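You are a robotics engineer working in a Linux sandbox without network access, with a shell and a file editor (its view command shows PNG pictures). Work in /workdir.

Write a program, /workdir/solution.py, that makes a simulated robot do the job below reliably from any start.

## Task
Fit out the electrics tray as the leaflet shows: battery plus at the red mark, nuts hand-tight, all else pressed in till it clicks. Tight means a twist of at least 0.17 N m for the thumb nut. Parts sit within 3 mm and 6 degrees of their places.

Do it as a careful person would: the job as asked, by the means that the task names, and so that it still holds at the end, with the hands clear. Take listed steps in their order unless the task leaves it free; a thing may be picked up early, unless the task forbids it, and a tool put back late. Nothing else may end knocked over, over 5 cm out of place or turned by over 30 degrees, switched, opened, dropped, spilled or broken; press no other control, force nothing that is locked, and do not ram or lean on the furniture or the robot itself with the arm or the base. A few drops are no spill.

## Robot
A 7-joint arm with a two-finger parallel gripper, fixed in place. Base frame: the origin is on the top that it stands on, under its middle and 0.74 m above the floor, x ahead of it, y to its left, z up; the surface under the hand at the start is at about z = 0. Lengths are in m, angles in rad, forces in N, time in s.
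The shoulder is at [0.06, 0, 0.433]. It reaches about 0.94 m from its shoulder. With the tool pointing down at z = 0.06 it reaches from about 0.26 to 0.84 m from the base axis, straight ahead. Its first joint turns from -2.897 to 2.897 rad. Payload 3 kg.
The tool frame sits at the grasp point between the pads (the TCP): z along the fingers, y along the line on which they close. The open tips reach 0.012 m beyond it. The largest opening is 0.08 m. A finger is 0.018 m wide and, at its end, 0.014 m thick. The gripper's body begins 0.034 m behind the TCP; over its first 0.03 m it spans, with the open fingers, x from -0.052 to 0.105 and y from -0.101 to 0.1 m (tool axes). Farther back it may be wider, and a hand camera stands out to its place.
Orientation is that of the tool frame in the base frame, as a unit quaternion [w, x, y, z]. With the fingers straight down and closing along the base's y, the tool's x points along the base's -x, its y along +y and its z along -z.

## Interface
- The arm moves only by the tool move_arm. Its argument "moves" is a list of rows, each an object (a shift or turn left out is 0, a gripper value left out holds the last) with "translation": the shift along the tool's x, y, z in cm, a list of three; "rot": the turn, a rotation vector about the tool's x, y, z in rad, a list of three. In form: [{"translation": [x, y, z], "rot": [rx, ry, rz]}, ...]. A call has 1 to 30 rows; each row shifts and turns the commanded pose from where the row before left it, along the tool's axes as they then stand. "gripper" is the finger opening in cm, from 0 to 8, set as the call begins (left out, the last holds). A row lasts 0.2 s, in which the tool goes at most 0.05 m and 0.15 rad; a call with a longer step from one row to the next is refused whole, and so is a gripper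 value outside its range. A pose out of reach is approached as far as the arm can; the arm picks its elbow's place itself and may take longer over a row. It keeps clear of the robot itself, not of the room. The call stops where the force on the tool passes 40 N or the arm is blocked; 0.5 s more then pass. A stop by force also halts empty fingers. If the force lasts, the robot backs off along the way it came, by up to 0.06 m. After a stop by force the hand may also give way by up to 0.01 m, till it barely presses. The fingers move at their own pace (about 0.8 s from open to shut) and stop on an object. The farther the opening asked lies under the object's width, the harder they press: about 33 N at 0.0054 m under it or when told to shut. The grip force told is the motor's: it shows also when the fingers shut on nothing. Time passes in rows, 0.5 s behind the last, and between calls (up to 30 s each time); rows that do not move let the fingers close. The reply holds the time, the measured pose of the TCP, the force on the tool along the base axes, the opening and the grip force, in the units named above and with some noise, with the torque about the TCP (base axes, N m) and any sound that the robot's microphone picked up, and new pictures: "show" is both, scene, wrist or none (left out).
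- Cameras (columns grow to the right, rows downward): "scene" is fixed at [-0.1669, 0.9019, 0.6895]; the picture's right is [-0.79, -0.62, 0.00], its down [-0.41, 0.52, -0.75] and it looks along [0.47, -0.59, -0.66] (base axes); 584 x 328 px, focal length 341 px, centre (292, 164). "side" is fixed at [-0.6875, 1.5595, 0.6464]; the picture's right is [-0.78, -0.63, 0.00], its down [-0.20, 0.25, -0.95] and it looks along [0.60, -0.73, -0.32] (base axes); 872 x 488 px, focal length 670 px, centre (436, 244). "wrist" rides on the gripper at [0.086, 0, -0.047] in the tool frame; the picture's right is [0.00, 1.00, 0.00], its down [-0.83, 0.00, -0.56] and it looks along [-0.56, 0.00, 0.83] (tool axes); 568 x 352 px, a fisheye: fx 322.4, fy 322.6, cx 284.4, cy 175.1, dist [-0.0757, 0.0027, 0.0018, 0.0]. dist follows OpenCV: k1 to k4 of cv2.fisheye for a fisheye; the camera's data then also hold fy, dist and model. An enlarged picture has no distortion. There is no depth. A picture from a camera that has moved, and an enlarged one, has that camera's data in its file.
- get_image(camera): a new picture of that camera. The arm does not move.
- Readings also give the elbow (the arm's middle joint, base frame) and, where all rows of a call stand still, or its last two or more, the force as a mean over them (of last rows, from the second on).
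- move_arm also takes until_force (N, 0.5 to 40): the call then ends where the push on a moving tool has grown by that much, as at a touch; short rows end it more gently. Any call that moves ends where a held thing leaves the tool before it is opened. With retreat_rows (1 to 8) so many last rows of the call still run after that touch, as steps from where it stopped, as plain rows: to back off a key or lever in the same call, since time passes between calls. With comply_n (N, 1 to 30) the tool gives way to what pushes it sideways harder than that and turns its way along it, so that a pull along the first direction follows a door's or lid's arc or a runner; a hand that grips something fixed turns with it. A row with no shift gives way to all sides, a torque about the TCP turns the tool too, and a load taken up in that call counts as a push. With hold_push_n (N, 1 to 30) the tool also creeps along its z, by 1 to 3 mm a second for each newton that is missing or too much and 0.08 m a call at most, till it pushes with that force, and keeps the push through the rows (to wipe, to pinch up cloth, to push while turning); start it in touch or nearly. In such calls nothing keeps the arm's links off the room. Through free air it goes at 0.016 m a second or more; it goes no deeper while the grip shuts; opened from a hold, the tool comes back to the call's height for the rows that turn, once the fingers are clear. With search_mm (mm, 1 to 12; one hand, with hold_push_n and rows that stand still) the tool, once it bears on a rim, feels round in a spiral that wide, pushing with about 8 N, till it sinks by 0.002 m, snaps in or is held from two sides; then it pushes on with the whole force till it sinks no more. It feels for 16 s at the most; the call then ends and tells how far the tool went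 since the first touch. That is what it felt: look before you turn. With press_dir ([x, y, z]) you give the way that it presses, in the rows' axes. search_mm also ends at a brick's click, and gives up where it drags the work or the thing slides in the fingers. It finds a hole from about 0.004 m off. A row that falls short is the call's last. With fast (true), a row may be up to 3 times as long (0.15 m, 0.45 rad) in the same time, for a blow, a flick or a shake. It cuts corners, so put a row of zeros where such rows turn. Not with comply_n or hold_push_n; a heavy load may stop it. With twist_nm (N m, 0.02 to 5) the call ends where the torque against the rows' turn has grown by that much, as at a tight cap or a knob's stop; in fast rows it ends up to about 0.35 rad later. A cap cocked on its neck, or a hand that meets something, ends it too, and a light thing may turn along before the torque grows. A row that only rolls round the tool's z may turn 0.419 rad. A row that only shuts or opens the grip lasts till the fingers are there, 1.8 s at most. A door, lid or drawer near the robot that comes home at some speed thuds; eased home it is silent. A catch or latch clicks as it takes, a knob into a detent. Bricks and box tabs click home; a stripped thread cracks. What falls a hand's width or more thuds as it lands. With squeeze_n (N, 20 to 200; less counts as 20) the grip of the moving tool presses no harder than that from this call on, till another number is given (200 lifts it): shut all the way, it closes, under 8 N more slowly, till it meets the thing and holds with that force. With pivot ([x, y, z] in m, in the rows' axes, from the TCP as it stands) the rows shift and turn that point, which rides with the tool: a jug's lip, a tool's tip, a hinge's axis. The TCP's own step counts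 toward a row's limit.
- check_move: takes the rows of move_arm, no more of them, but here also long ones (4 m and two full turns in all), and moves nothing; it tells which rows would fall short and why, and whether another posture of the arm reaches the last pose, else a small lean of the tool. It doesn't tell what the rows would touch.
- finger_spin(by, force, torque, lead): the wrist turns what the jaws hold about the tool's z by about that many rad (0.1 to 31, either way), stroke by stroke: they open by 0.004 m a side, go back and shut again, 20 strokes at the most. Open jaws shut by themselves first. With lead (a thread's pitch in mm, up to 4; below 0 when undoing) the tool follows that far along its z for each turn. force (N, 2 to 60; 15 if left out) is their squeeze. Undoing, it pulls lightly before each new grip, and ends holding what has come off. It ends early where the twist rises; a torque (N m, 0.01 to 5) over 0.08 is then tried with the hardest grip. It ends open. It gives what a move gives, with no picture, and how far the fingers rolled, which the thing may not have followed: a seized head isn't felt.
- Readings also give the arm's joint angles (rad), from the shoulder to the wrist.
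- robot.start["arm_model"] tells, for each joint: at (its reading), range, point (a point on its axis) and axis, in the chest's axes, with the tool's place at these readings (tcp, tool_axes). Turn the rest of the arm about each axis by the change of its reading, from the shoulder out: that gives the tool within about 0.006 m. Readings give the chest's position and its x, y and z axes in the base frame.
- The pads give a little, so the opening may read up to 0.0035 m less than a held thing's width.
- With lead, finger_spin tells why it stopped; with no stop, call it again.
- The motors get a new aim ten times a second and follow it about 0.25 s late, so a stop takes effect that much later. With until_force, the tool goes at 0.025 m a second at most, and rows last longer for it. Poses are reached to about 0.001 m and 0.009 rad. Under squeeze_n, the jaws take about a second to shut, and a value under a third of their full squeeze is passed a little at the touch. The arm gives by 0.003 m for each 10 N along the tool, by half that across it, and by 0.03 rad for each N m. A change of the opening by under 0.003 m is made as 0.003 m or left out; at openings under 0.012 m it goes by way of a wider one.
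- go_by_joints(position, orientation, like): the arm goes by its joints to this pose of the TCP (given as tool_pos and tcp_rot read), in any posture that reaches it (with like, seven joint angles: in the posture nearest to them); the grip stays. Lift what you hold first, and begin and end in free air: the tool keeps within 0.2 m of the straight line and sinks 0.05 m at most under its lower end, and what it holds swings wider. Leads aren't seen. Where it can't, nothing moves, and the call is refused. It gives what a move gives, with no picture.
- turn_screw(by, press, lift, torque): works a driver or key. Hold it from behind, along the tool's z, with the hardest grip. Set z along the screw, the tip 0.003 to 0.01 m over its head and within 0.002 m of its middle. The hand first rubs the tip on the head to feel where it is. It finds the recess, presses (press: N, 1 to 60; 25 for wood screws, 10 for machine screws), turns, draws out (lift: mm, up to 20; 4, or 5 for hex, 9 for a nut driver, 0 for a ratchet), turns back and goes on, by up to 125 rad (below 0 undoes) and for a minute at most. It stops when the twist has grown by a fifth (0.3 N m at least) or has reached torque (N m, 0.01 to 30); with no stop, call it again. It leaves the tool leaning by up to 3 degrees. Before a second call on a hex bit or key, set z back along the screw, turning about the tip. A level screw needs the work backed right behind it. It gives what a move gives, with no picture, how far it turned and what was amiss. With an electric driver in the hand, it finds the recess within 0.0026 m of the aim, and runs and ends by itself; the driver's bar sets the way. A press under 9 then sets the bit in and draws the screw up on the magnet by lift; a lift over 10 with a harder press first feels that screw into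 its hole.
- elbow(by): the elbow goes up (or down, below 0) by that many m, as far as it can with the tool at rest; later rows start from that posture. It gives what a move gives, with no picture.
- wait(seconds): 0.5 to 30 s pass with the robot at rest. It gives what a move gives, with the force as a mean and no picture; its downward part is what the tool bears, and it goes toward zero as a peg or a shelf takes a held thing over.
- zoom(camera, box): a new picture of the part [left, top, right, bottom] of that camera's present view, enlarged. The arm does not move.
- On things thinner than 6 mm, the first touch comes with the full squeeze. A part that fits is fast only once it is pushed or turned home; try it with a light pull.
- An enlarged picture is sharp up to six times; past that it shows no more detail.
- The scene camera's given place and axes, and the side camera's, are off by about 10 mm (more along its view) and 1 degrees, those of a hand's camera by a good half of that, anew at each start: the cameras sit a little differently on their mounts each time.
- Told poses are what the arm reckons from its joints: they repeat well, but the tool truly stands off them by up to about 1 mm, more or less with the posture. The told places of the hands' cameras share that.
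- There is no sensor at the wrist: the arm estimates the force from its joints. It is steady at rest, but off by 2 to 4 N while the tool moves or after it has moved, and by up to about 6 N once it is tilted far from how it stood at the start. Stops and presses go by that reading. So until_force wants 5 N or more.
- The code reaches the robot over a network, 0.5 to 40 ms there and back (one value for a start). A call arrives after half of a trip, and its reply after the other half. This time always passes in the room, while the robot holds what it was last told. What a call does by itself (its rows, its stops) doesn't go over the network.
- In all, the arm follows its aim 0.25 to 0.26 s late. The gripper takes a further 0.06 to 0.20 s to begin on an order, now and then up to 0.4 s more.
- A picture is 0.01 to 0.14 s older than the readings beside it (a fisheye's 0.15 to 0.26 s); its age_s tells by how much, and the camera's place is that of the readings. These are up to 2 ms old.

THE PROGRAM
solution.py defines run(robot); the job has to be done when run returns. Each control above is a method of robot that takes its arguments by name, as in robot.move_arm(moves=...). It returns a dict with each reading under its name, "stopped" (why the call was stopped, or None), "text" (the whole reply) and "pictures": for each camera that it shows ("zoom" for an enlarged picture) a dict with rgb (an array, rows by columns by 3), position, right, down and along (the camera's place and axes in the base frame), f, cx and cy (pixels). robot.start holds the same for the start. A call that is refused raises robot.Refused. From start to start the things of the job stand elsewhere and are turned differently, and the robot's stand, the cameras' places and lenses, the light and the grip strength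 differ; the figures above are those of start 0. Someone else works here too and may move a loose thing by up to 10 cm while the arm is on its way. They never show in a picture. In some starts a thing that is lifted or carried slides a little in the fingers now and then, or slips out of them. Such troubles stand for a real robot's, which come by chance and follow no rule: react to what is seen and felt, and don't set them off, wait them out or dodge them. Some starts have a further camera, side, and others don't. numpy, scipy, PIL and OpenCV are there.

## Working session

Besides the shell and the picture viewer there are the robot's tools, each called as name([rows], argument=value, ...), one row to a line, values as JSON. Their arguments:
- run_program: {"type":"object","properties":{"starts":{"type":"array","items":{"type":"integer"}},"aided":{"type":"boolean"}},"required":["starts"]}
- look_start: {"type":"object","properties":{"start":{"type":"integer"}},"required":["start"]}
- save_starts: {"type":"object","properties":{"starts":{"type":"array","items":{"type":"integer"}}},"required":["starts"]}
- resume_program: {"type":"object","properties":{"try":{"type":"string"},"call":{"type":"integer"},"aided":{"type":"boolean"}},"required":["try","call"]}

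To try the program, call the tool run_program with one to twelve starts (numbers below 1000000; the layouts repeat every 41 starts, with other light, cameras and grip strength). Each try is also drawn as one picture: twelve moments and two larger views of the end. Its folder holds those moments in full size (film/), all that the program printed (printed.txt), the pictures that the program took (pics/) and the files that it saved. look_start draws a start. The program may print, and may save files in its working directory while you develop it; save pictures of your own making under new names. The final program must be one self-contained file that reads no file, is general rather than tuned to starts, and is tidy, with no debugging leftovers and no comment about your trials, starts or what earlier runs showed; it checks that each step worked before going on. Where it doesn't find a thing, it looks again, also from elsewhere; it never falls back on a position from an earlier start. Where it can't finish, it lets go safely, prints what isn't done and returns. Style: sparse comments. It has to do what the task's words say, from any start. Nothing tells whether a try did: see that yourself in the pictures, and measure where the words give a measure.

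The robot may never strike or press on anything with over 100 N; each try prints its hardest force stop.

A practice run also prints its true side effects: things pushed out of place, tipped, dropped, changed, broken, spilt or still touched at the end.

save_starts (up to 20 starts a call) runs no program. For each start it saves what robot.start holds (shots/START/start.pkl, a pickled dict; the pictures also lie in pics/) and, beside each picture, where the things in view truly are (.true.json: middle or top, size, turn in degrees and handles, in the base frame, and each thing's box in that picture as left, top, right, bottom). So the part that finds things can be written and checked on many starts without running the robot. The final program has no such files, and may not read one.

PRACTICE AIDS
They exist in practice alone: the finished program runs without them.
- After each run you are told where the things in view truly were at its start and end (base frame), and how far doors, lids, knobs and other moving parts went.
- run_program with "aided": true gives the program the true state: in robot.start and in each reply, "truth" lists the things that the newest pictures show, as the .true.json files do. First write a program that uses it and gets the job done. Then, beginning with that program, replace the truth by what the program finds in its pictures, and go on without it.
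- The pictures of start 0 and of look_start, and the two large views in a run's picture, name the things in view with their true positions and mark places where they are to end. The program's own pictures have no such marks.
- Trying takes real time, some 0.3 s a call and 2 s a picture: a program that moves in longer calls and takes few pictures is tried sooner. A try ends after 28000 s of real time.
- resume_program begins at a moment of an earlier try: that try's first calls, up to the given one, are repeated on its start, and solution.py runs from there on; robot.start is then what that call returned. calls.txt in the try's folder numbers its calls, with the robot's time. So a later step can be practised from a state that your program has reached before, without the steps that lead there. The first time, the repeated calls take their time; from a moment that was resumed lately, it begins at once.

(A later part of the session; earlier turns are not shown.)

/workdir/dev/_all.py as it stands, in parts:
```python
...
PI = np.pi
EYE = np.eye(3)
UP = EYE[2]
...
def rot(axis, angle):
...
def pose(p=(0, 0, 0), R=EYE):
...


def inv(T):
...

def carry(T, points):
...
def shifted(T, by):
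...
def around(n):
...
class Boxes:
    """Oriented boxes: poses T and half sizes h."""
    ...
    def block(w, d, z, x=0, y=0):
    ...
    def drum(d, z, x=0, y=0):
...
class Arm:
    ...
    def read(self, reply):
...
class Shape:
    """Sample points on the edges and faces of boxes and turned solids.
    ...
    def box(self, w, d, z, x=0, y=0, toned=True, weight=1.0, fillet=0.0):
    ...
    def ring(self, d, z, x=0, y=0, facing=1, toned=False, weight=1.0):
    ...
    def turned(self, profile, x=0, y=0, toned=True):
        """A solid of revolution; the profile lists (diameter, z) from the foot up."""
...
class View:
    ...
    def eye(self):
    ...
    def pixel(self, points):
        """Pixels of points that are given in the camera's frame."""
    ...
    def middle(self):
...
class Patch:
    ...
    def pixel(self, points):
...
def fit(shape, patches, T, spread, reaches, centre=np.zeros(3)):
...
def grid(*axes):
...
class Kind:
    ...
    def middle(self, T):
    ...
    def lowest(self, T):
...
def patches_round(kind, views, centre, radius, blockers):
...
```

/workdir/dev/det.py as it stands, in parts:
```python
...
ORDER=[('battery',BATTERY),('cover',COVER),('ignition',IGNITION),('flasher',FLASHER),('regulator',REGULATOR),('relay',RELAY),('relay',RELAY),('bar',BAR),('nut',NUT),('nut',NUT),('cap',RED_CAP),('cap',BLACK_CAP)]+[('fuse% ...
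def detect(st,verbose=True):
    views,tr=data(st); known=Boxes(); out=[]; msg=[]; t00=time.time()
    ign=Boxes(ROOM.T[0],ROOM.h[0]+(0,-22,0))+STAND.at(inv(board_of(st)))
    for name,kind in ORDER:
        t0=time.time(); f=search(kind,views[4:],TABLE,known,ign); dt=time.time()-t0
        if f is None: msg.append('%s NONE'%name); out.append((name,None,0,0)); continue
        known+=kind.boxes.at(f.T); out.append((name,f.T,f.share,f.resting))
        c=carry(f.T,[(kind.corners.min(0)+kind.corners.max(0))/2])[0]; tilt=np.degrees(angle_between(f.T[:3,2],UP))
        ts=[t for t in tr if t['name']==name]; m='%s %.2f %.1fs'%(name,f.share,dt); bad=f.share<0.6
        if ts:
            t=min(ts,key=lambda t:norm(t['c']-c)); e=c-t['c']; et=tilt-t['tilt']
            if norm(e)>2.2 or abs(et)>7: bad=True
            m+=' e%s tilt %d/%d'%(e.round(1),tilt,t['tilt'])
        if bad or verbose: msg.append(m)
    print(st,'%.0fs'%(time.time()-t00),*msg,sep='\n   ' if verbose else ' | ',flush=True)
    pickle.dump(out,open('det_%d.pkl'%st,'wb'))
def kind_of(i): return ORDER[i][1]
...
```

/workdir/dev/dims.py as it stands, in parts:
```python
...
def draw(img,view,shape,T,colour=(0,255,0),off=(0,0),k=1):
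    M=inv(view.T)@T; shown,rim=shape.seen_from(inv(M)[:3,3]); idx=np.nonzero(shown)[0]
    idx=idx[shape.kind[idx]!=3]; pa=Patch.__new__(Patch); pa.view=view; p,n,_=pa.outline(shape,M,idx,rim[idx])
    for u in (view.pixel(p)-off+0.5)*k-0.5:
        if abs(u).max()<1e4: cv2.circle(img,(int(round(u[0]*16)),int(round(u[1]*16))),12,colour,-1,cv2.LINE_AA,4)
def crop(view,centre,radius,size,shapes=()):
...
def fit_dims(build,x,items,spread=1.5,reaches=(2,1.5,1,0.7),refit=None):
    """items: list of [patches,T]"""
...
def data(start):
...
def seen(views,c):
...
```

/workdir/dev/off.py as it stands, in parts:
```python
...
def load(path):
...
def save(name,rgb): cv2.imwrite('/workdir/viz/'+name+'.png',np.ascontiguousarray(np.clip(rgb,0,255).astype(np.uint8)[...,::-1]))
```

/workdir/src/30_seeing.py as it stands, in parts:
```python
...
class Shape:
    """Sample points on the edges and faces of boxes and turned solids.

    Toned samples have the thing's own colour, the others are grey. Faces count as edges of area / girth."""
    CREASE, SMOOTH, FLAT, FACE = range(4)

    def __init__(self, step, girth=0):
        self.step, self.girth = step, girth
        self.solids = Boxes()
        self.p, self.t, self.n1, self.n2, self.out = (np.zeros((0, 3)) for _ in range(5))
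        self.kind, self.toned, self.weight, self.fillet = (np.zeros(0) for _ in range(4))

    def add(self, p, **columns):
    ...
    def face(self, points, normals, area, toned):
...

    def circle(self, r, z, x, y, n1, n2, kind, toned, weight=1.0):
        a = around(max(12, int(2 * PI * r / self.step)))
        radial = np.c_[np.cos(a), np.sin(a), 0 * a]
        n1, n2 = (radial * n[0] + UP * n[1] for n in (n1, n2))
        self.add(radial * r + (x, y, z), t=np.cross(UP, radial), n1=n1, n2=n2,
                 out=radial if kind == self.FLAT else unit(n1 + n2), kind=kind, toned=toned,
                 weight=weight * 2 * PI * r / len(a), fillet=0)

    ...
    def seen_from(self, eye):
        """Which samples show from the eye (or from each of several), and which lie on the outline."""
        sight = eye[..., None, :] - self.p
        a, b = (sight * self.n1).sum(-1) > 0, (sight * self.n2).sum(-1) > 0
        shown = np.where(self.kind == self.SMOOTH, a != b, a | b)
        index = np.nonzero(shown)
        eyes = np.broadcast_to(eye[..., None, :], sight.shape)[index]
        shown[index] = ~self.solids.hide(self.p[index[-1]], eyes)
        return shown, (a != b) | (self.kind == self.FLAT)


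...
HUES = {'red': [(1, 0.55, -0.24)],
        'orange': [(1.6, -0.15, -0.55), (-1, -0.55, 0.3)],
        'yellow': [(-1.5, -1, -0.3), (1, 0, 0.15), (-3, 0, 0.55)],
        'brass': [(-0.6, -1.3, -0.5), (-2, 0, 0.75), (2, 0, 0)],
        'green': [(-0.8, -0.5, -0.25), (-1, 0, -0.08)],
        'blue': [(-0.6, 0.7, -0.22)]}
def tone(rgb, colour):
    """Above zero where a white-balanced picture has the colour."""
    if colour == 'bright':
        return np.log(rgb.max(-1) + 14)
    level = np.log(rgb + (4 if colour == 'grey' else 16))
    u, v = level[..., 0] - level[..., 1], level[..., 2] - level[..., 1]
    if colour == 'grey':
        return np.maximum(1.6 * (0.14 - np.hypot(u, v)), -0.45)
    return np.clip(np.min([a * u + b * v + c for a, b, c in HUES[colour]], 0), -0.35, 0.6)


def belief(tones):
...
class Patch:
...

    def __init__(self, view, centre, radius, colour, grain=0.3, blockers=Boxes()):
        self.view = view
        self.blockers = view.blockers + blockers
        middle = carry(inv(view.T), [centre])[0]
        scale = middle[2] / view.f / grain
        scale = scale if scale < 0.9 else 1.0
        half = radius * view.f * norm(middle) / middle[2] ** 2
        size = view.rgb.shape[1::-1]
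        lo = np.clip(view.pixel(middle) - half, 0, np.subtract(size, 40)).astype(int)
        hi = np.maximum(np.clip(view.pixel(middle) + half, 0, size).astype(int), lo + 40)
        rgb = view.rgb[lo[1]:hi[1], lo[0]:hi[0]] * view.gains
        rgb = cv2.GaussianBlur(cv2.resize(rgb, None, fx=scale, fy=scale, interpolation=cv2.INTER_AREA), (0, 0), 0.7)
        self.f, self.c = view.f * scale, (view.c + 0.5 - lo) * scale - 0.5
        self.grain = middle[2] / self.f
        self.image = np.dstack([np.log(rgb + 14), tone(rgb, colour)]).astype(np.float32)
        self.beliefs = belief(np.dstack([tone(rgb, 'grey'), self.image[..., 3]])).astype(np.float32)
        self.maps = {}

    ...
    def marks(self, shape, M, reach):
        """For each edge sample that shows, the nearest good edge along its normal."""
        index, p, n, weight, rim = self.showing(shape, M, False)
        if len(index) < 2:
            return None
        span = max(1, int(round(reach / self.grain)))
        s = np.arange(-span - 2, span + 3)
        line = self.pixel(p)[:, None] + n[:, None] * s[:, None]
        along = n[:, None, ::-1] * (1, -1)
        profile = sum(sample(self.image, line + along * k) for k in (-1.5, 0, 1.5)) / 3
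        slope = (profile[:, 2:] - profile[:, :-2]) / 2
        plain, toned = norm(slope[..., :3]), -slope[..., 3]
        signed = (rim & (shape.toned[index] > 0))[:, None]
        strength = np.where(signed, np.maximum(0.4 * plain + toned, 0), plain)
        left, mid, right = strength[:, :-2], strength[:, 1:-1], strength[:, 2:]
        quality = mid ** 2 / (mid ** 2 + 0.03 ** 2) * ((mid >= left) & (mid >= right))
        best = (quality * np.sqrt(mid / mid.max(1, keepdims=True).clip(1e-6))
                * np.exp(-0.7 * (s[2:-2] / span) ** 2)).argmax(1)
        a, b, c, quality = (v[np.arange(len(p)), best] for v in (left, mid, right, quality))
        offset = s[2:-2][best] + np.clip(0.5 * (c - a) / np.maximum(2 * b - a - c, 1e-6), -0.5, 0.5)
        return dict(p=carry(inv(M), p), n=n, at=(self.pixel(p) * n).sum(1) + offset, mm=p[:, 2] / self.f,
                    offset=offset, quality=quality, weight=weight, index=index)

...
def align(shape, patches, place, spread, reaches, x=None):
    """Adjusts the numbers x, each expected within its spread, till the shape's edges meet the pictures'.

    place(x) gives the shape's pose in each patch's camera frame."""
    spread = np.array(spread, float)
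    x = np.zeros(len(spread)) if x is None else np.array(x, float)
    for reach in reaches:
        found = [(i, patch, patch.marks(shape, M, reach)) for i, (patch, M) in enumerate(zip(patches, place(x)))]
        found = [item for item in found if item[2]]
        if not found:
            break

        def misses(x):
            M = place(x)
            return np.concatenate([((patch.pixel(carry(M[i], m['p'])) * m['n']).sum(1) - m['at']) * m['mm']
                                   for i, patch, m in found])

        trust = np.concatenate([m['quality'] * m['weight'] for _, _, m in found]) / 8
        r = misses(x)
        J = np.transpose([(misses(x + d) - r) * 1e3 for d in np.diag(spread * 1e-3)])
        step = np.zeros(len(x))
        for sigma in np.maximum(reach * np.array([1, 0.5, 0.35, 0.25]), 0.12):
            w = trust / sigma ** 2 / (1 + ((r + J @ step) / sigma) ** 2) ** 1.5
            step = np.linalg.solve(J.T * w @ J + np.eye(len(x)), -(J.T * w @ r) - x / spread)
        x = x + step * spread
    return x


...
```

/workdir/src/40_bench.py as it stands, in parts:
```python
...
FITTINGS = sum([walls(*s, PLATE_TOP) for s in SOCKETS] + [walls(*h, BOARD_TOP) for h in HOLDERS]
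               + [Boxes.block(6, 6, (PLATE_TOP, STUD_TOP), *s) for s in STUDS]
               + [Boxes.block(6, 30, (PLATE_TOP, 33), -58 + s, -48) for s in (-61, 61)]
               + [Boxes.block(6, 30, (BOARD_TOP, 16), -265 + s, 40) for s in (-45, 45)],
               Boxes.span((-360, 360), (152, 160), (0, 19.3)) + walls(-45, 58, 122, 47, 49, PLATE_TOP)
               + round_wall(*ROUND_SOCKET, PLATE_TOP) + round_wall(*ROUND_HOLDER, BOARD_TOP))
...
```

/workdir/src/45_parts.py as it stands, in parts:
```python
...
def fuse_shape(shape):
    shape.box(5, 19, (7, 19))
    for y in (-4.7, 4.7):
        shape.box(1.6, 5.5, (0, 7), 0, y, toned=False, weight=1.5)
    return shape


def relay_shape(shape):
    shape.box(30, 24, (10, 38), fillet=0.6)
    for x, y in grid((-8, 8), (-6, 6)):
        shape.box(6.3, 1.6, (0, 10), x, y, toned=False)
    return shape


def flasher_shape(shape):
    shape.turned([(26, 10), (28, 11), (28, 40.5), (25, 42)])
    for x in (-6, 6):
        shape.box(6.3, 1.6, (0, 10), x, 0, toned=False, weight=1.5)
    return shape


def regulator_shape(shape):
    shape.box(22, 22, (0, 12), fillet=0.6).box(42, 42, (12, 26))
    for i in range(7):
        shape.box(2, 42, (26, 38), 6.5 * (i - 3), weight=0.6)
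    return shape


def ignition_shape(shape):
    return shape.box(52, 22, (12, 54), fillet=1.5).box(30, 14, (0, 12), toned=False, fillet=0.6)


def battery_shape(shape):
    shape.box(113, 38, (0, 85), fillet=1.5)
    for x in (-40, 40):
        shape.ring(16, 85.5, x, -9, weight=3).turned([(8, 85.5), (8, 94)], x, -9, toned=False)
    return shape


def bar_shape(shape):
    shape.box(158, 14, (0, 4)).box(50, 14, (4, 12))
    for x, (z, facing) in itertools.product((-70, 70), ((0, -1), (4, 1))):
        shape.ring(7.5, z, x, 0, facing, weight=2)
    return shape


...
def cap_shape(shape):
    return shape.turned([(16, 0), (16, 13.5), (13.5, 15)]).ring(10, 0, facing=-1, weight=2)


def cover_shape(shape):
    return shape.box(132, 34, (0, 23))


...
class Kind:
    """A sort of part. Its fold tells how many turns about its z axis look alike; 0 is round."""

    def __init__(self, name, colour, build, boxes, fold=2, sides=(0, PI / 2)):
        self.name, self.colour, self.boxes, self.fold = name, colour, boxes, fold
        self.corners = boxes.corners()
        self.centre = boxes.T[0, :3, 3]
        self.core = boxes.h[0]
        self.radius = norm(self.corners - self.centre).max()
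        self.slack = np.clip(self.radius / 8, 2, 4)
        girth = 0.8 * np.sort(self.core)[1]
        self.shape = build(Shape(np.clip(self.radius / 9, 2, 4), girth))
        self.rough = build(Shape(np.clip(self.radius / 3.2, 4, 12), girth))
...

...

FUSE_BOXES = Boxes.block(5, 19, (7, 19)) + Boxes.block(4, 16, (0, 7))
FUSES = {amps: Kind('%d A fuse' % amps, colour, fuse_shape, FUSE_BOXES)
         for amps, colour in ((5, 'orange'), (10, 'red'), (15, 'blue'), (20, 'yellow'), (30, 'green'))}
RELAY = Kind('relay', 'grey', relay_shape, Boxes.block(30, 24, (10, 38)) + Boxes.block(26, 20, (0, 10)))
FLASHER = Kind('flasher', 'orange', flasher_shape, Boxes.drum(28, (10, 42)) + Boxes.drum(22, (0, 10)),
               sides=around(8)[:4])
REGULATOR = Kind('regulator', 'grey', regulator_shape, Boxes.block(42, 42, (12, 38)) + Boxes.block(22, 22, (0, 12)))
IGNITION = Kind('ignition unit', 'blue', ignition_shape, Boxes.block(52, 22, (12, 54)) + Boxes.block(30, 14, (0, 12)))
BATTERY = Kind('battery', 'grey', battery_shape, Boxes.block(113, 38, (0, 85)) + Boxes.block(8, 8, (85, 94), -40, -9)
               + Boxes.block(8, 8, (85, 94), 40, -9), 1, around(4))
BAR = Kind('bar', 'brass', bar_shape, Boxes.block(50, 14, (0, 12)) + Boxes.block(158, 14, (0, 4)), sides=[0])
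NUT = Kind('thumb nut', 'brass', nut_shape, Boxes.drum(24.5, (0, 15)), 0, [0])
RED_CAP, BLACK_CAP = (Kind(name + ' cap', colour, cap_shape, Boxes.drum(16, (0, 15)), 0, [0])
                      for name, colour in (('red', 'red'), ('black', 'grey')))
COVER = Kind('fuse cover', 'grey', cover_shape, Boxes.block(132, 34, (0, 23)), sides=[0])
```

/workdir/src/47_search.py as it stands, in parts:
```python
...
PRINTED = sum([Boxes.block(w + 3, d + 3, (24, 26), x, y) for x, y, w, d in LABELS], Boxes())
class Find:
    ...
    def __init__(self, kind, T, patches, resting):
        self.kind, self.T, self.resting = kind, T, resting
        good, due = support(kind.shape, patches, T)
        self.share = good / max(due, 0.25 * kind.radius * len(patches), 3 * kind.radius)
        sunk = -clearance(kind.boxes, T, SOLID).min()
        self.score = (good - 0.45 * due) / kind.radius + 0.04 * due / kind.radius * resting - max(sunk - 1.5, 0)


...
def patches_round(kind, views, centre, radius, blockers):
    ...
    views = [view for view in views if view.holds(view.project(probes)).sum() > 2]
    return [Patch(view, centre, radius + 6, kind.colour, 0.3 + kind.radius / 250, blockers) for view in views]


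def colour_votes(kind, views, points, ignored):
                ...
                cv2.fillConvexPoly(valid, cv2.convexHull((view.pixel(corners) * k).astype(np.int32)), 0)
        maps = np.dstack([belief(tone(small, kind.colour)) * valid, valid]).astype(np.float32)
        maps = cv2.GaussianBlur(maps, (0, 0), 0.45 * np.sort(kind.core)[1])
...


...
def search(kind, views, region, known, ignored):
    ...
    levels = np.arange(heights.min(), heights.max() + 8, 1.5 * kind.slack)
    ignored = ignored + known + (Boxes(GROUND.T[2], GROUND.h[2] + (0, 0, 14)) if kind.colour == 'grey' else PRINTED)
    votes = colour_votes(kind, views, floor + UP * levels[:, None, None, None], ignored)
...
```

```bash
cd /workdir/dev; export OMP_NUM_THREADS=1 OPENBLAS_NUM_THREADS=1; (python3 det.py q 0 5 6 8 11 12 13 > d1.txt &  python3 det.py q 14 15 16 18 19 20 21 > d2.txt; wait); cat d1.txt d2.txt
```

```text
0 | 57s | relay 0.57 4.6s e[-48.4 111.1 -15.9] tilt 90/0
5 | 50s | cap 0.59 3.2s e[-0.1  0.1 -0.4] tilt 0/0
6 | 48s | regulator 0.57 14.2s e[0.1 0.1 0. ] tilt 0/0 | cap 0.57 3.1s e[-0.5  0.1 -0.7] tilt 0/0
8 | 64s | regulator 0.48 16.4s e[-0.1 -0.1  0.9] tilt 0/0 | relay 0.56 5.4s e[-4.4 -0.3  4. ] tilt 90/0 | cap 0.57 2.9s e[-0.1 -0.1 -0.3] tilt 0/0
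11 | 54s | nut 0.81 0.7s e[-0.3 -0.3  0. ] tilt 179/0 | nut 0.85 0.7s e[-0.2 -0.3  0.1] tilt 180/0
12 | 80s | flasher 0.58 2.2s | regulator 0.57 14.3s e[0.1 0.9 1.7] tilt 3/0 | bar 0.90 1.2s e[-0.2  0.8 -7.5] tilt 179/0 | cap 0.58 2.7s e[ 0.2  0.6 -1.1] tilt 180/180
13 | 51s | regulator 0.54 13.4s e[ 2.2 -0.5 -0.5] tilt 90/90 | nut 0.80 1.6s e[-1.2 -0.8 -0.5] tilt 179/0 | nut 0.84 0.7s e[-1.  -0.9  0.2] tilt 179/0
14 | 56s | nut 0.83 0.8s e[-0.2  0.1 -0.1] tilt 180/0 | nut 0.83 0.6s e[-0.3 -0.1 -0.5] tilt 180/0
15 | 59s | regulator 0.52 16.1s e[-0.  -0.3  0. ] tilt 0/0 | nut 0.79 1.8s e[-0.6 -1.1 -0.4] tilt 179/0 | nut 0.79 1.8s e[-1.2 -0.9 -0.3] tilt 179/0 | cap 0.58 2.3s e[-0.7 -1.  -0.1] tilt 0/0
16 | 43s | relay 0.54 4.4s e[0.2 5.4 2.6] tilt 89/0 | nut 0.77 1.7s e[-0.6 -0.4  0.2] tilt 179/0 | nut 0.86 0.7s e[-0.2 -0.3  0.4] tilt 180/0 | cap 0.72 2.7s e[ 0.9 -1.   3.5] tilt 104/90
18 | 76s | regulator 0.58 15.8s e[0.2 0.1 0.1] tilt 0/0 | nut 0.85 0.7s e[-0.3 -0.3 -0.2] tilt 180/0
19 | 59s | nut 0.84 0.7s e[-0.7  0.2  0.3] tilt 179/0 | fuse20 0.67 1.8s e[1.2 0.9 0.5] tilt 10/0
20 | 53s | regulator 0.57 11.2s e[-0.2  0.2 -0.1] tilt 0/0 | nut 0.70 2.1s e[-0.2 -0.2 -0.6] tilt 180/0 | nut 0.71 1.5s e[ 0.1 -0.2  0.3] tilt 179/0 | cap 0.55 3.0s e[-0.1 -0.2 -0. ] tilt 89/0
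21 | 72s | regulator 0.57 16.1s e[ 1.1 -0.8 -0.3] tilt 89/90 | bar 0.83 1.1s e[-0.3 -0.7 -7.5] tilt 179/0 | nut 0.85 0.6s e[-0.5 -0.5  0.7] tilt 180/0
```

```bash
cd /workdir/dev; cat > t15.py <<'EOF'
from det import *
def F(x,s):
    s.box(x[0],x[1],(x[2],19))
    for y in (-x[3],x[3]): s.box(x[4],x[5],(x[6],x[2]),0,y,toned=False,weight=1.5)
    return s
def Rl(x,s):
    s.box(x[0],x[1],(x[2],x[3]),fillet=0.6)
    for a,b in grid((-1,1),(-1,1)): s.box(x[4],x[5],(x[8],x[2]),a*x[6],b*x[7],toned=False)
    return s
def Fl(x,s):
    s.turned([(x[0],x[1]),(x[0],x[2]),(x[3],x[4])])
    for a in (-1,1): s.box(x[5],x[6],(0,x[1]),a*x[7],0,toned=False,weight=1.5)
    return s
def Rg(x,s):
    s.box(x[0],x[0],(0,x[1]),fillet=0.6).box(x[2],x[3],(x[1],x[4]))
    for i in range(7): s.box(x[5],x[6],(x[4],x[7]),x[8]*(i-3),weight=0.6)
    return s
def Ig(x,s): return s.box(x[0],x[1],(x[2],x[3]),fillet=1.5).box(x[4],x[5],(x[6],x[2]),toned=False,fillet=0.6)
def Ba(x,s):
    s.box(x[0],x[1],(0,x[2]),x[8],x[9],fillet=1.5)
    for a in (-1,1): s.ring(x[3],x[2]+0.5,a*x[4],x[5],weight=3).turned([(x[6],x[2]+.5),(x[6],x[7])],a*x[4],x[5],toned=False)
    return s
def Br(x,s):
    s.box(x[0],x[1],(0,x[2])).box(x[3],x[4],(x[2],x[5]))
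    for a,(z,f) in itertools.product((-1,1),((0,-1),(x[2],1))): s.ring(x[6],z,a*x[7],0,f,weight=2)
    return s
def Nu(x,s): return s.turned([(x[0],0),(x[0],x[1])]).ring(x[2],x[1])
def Ca(x,s): return s.turned([(x[0],0),(x[0],x[1]),(x[2],x[3])]).ring(x[4],0,facing=-1,weight=2)
def Co(x,s): return s.box(x[0],x[1],(0,x[2]))
JOBS=dict(fuse=(F,[5,19,7,4.7,1.6,5.5,0]),relay=(Rl,[30,24,10,38,6.3,1.6,8,6,0]),flasher=(Fl,[28,10,40.5,25,42,6.3,1.6,6]),regulator=(Rg,[22,12,42,42,26,2,42,38,6.5]),ignition=(Ig,[52,22,12,54,30,14,0]),battery=(Ba,[113,38,85,16,40,-9,8,94,0,0]),bar=(Br,[158,14,4,50,14,12,7.5,70]),nut=(Nu,[24.5,15,7]),cap=(Ca,[16,13.5,13.5,15,10]),cover=(Co,[132,34,23]))
items={k:[] for k in JOBS}
for st in (3,0,5,6,8,11,12,13,14,15,16,18,19,20,21):
    views,tr=data(st); det=pickle.load(open('det_%d.pkl'%st,'rb'))
    for (name,T,share,rest),(_,kind) in zip(det,ORDER):
        if T is None or not rest or share<(0.5 if name=='regulator' else 0.62): continue
        if name in('nut',) and T[2,2]<0: T=T@pose((0,0,15),rot(0,PI))
        if name=='bar' and T[2,2]<0: continue
        low=kind.lowest(T); lev=min((0,9,16),key=lambda l:abs(l-low)); T=shifted(T,UP*(lev-low))
        k=name.rstrip('0123456789')
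        if len(items[k])<40: items[k].append([patches_round(kind,views[4:],kind.middle(T),kind.radius,FITTINGS),T,kind])
for k,(b,x0) in JOBS.items():
    kind=items[k][0][2]
    x=fit_dims(lambda x:b(x,Shape(2.2 if kind.radius<40 else 4)),x0,items[k],reaches=(2.5,2,2,1.5,1.5,1,1,0.8),refit=lambda sh,pa,T,r:fit(sh,pa,T,[2,2,1e-3,1e-5,1e-5,.05],(r,),kind.centre))
    print(k,len(items[k]),x,'\n     was',np.array(x0,float))
EOF
export OMP_NUM_THREADS=1 OPENBLAS_NUM_THREADS=1; python3 t15.py
```

```text
fuse 40 [ 4.08 19.09  6.94  4.71  0.44  5.56  0.07] 
     was [ 5.  19.   7.   4.7  1.6  5.5  0. ]
relay 22 [30.21 23.74 11.05 37.55  6.43  0.05  8.    7.07 -0.33] 
     was [30.  24.  10.  38.   6.3  1.6  8.   6.   0. ]
flasher 13 [28.34 10.83 40.1  24.15 42.25  5.7   0.95  5.24] 
     was [28.  10.  40.5 25.  42.   6.3  1.6  6. ]
regulator 13 [21.61 13.92 40.96 41.01 26.55  2.32 41.55 37.77  6.65] 
     was [22.  12.  42.  42.  26.   2.  42.  38.   6.5]
ignition 14 [51.44 22.42 13.73 53.47 30.42 14.35  0.47] 
     was [52. 22. 12. 54. 30. 14.  0.]
battery 13 [112.77  37.97  85.28  15.94  39.97  -9.22   8.32  92.7    0.04   0.22] 
     was [113.  38.  85.  16.  40.  -9.   8.  94.   0.   0.]
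bar 12 [157.5   13.93   4.07  47.92  13.87  12.02   7.55  69.92] 
     was [158.   14.    4.   50.   14.   12.    7.5  70. ]
nut 30 [24.58 15.32  6.61] 
     was [24.5 15.   7. ]
cap 19 [15.28 13.09 13.66 15.89  8.63] 
     was [16.  13.5 13.5 15.  10. ]
cover 10 [131.96  33.69  22.11] 
     was [132.  34.  23.]
```

```bash
cd /workdir; python3 - <<'EOF'
s=open('src/45_parts.py').read()
for a,b in [("shape.box(5, 19, (7, 19))","shape.box(4.6, 19, (7, 19))"),("shape.box(1.6, 5.5, (0, 7)","shape.box(0.8, 5.5, (0, 7)"),
("(10, 38), fillet=0.6","(11, 38), fillet=0.6"),("(-6, 6)):\n        shape.box(6.3, 1.6, (0, 10), x, y","(-7, 7)):\n        shape.box(6.3, 0.8, (0, 11), x, y"),
("[(26, 10), (28, 11), (28, 40.5), (25, 42)]","[(28.2, 11), (28.2, 40), (24.2, 42)]"),("for x in (-6, 6):\n        shape.box(6.3, 1.6, (0, 10), x, 0","for x in (-5.3, 5.3):\n        shape.box(6, 0.8, (0, 11), x, 0"),
("(0, 12), fillet=0.6).box(42, 42, (12, 26))","(0, 14), fillet=0.6).box(41.5, 41.5, (14, 26))"),("shape.box(2, 42, (26, 38), 6.5 *","shape.box(2, 41.5, (26, 38), 6.6 *"),
("shape.box(52, 22, (12, 54), fillet=1.5).box(30, 14, (0, 12)","shape.box(51.8, 22.2, (14, 54), fillet=1.5).box(30, 14, (0, 14)"),
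(".box(50, 14, (4, 12))",".box(48, 14, (4, 12))"),("[(16, 0), (16, 13.5), (13.5, 15)]).ring(10,","[(15.6, 0), (15.6, 13.7), (13.6, 15)]).ring(9,"),("shape.box(132, 34, (0, 23))","shape.box(132, 34, (0, 22.6))")]:
    assert a in s,a
    s=s.replace(a,b)
open('src/45_parts.py','w').write(s)
EOF
cd dev; cat > show.py <<'EOF'
from det import *
# show.py start:index ...
ims=[]
for a in sys.argv[1:]:
    st,i=map(int,a.split(':')); views,tr=data(st); name,T,share,rest=pickle.load(open('det_%d.pkl'%st,'rb'))[i]; kind=ORDER[i][1]; c=kind.middle(T)
    vs=seen(views[4:],c); vs=sorted(vs,key=lambda v:v.eye[0]); 
    for v in (vs[0],vs[-1]):
        im=crop(v,c,kind.radius*1.15+3,300); im=np.clip(im*1.3,0,255).astype(np.uint8); m=carry(inv(v.T),[c])[0]; h=(kind.radius*1.15+3)*v.f/m[2]
        draw(im,v,kind.shape,T,off=v.pixel(m)-h,k=150/h); cv2.putText(im,'%s %s %.2f'%(a,name,share),(2,14),0,0.5,(255,255,255)); ims.append(im)
ims+=[ims[0]*0]*(-len(ims)%4)
save('a',np.vstack([np.hstack(ims[i:i+4]) for i in range(0,len(ims),4)]))
EOF
python3 show.py 3:4 13:4 21:4 8:6 16:6 16:11 12:3 20:11
```

```text
(no output)
```

View /workdir/viz/a.png

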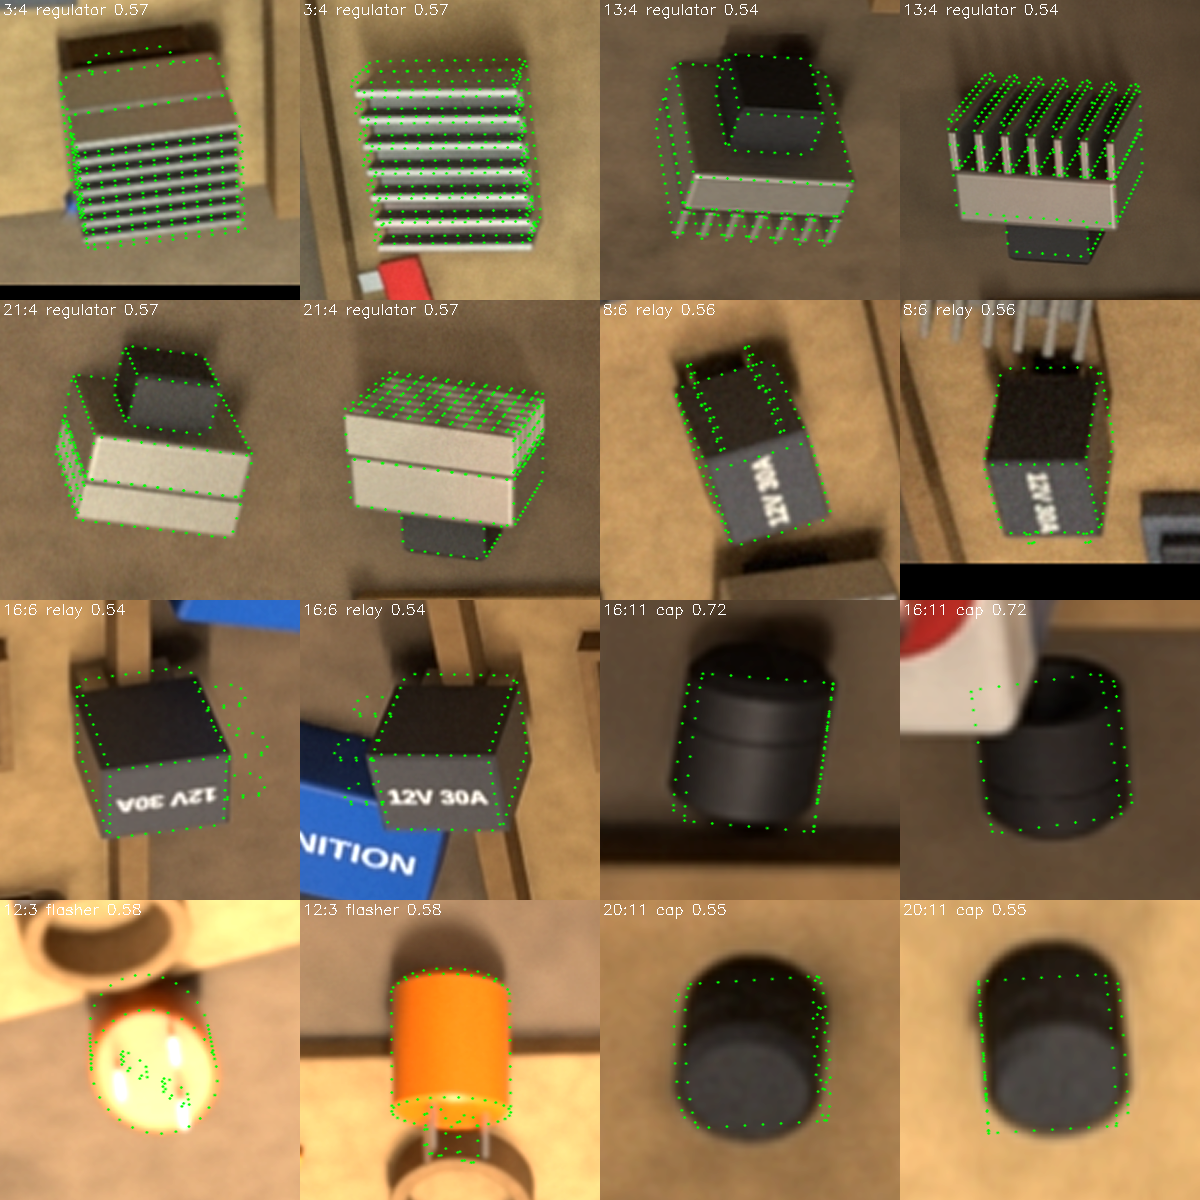

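```bash
cd /workdir; python3 - <<'EOF'
s=open('src/30_seeing.py').read()
def rep(a,b):
    global s
    assert a in s,a
    s=s.replace(a,b)
rep("CREASE, SMOOTH, FLAT, FACE = range(4)","CREASE, SMOOTH, FLAT, MARK, FACE = range(5)")
rep('''Toned samples have the thing's own colour, the others are grey. Faces count as edges of area / girth."""''',
'''Toned samples have the thing's own colour, the others its accent. A face counts as an edge of area / girth.
    Marks, such as lettering, tell poses apart but are too fine to fit a pose to."""''')
rep('''    def circle(self''','''    def strokes(self, a, b, along, normal, count, weight):
        self.add(np.linspace(a, b, count), t=along, n1=normal, n2=normal, out=np.cross(along, normal),
                 kind=self.MARK, toned=False, weight=2 * weight / count, fillet=0)
        return self

    def circle(self''')
rep("return shown, (a != b) | (self.kind == self.FLAT)","return shown, (a != b) | (self.kind == self.FLAT)")
rep('''    level = np.log(rgb + (4 if colour == 'grey' else 16))
    u, v = level[..., 0] - level[..., 1], level[..., 2] - level[..., 1]
    if colour == 'grey':
        return np.maximum(1.6 * (0.14 - np.hypot(u, v)), -0.45)
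    return np.clip(np.min([a * u + b * v + c for a, b, c in HUES[colour]], 0), -0.35, 0.6)
''','''    level = np.log(rgb + (16 if colour in HUES else 4))
    u, v = level[..., 0] - level[..., 1], level[..., 2] - level[..., 1]
    if colour in HUES:
        return np.clip(np.min([a * u + b * v + c for a, b, c in HUES[colour]], 0), -0.35, 0.6)
    grey = np.maximum(1.6 * (0.14 - np.hypot(u, v)), -0.45)
    return grey if colour == 'grey' else np.maximum(grey, 0.6 * np.minimum(3.5 - level[..., 0], 0.5))
''')
rep("def __init__(self, view, centre, radius, colour, grain=0.3, blockers=Boxes()):","def __init__(self, view, centre, radius, colour, grain=0.3, blockers=Boxes(), accent='grey'):")
rep("np.dstack([tone(rgb, 'grey'), self","np.dstack([tone(rgb, accent), self")
rep("offset=offset, quality=quality, weight=weight, index=index)","offset=offset, quality=quality, weight=weight, firm=shape.kind[index] != shape.MARK, index=index)")
rep("[m['quality'] * m['weight'] for","[m['quality'] * m['weight'] * m['firm'] for")
open('src/30_seeing.py','w').write(s)
s=open('src/45_parts.py').read()
rep('''        shape.box(6.3, 0.8, (0, 11), x, y, toned=False)
    return shape''','''        shape.box(6.3, 0.8, (0, 11), x, y, toned=False, weight=0.7)
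    return shape.strokes((-9, 0, 38), (9, 0, 38), EYE[1], UP, 8, 45)''')
rep('''    for x in (-5.3, 5.3):
        shape.box(6, 0.8, (0, 11), x, 0, toned=False, weight=1.5)''','''    for x, y in grid((-5.3, 5.3), (-7, 7)):
        shape.box(6, 0.8, (0, 11), x, y, toned=False)''')
a=s.index("def regulator_shape"); b=s.index("def ignition_shape")
s=s[:a]+'''def regulator_shape(shape):
    shape.box(22, 22, (0, 14), fillet=0.6).box(41.6, 41.6, (14, 38))
    for y in (-12, 12):
        shape.strokes((-14, y, 38), (14, y, 38), EYE[1], UP, 9, 35)
    for side in (-1, 1):
        shape.strokes((-14, 20.8 * side, 32), (14, 20.8 * side, 32), UP, side * EYE[1], 9, 30)
        shape.strokes((20.8 * side, -16, 26), (20.8 * side, 16, 26), EYE[1], side * EYE[0], 5, 20)
    return shape


'''+s[b:]
rep('''        shape.ring(16, 85.5, x, -9, weight=3).turned([(8, 85.5), (8, 94)], x, -9, toned=False)
''','''        shape.ring(16, 85.5, x, -9, weight=2).turned([(8, 85.5), (8, 93)], x, -9)
    shape.face(rot(2, around(6))[:, :, 0] * 6.2 + (-40, -9, 85.5), UP, 2000, False)
''')
rep('''    return shape.turned([(15.6, 0), (15.6, 13.7), (13.6, 15)]).ring(9, 0, facing=-1, weight=2)''',
'''    shape.circle(7.8, 10, 0, 0, (1, 0), (1, 0), shape.MARK, False)
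    return shape.turned([(15.6, 0), (15.6, 13.7), (13.6, 15)]).ring(9, 0, facing=-1, weight=2)''')
rep("Kind('relay', 'grey'","Kind('relay', 'black'"); rep("('black', 'grey')))","('black', 'black')))")
rep("Boxes.block(30, 24, (10, 38)) + Boxes.block(26, 20, (0, 10))","Boxes.block(30, 24, (11, 38)) + Boxes.block(23, 1, (0, 11), 0, -7)\n             + Boxes.block(23, 1, (0, 11), 0, 7)")
rep("Boxes.drum(28, (10, 42)) + Boxes.drum(22, (0, 10))","Boxes.drum(28, (11, 42)) + Boxes.drum(19, (0, 11))")
rep("(12, 38)) + Boxes.block(22, 22, (0, 12))","(14, 38)) + Boxes.block(22, 22, (0, 14))"); rep("(12, 54)) + Boxes.block(30, 14, (0, 12))","(14, 54)) + Boxes.block(30, 14, (0, 14))")
rep("Boxes.block(4, 16, (0, 7))","Boxes.block(1, 15, (0, 7))"); rep("Boxes.block(50, 14, (0, 12))","Boxes.block(48, 14, (0, 12))")
rep("def __init__(self, name, colour, build, boxes, fold=2, sides=(0, PI / 2)):\n        self.name, self.colour, self.boxes, self.fold = name, colour, boxes, fold","def __init__(self, name, colour, build, boxes, fold=2, sides=(0, PI / 2), accent='grey'):\n        self.name, self.colour, self.accent, self.boxes, self.fold = name, colour, accent, boxes, fold")
rep("1, around(4))","1, around(4), 'red')")
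open('src/45_parts.py','w').write(s)
s=open('src/47_search.py').read()
rep("0.3 + kind.radius / 250, blockers)","0.3 + kind.radius / 250, blockers, kind.accent)")
rep("if kind.colour == 'grey' else PRINTED)","if kind.colour not in HUES else PRINTED)")
rep("belief(tone(small, kind.colour))","belief(tone(small, kind.colour.replace('black', 'grey')))")
rep("        self.kind, self.T, self.resting = kind, T, resting\n","        if kind is NUT and T[2, 2] < 0:\n            T = T @ pose(2 * kind.centre, rot(0, PI))\n        self.kind, self.T, self.resting = kind, T, resting\n")
rep("+ 0.04 * due / kind.radius * resting","+ 0.03 * due / kind.radius * resting * (1 + 0.7 * T[2, 2])")
open('src/47_search.py','w').write(s)
s=open('dev/dims.py').read()
rep("shape.kind[idx]!=3","shape.kind[idx]!=4")
open('dev/dims.py','w').write(s)
EOF
cd dev; export OMP_NUM_THREADS=1 OPENBLAS_NUM_THREADS=1; (python3 det.py q 3 0 8 12 13 22 23 1 2 > d1.txt &  python3 det.py q 15 16 18 20 21 24 25 4 7 > d2.txt; wait); cat d1.txt d2.txt
```

```text
3 | 27s
0 | 39s
8 | 51s | regulator 0.59 5.9s e[ 0.1 -0.   0.1] tilt 0/0 | relay 0.60 5.1s e[-0.1  0.  10.1] tilt 180/0
12 | 68s
13 | 39s | regulator 0.59 4.1s e[ 0.4 -0.7  0.2] tilt 90/90
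22 | 45s | fuse20 0.76 1.1s e[ 0.7 -1.2  2.7] tilt 132/124
23 | 52s | cap 0.69 1.9s e[-1.6 -0.7 -1.6] tilt 86/90
1 | 41s
2 | 28s
15 | 46s | regulator 0.58 6.5s e[-0.7 -0.6  0.1] tilt 0/0
16 | 31s
18 | 50s | regulator 0.59 5.4s e[-0.1 -0.1  0. ] tilt 0/0
20 | 42s
21 | 54s
24 | 29s
25 | 27s | regulator 0.60 5.0s e[ 0.1 -0.  -0.1] tilt 0/0
4 | 45s
7 | 25s | fuse15 0.75 1.1s e[ 0.2 -0.8  0.1] tilt 8/0
```

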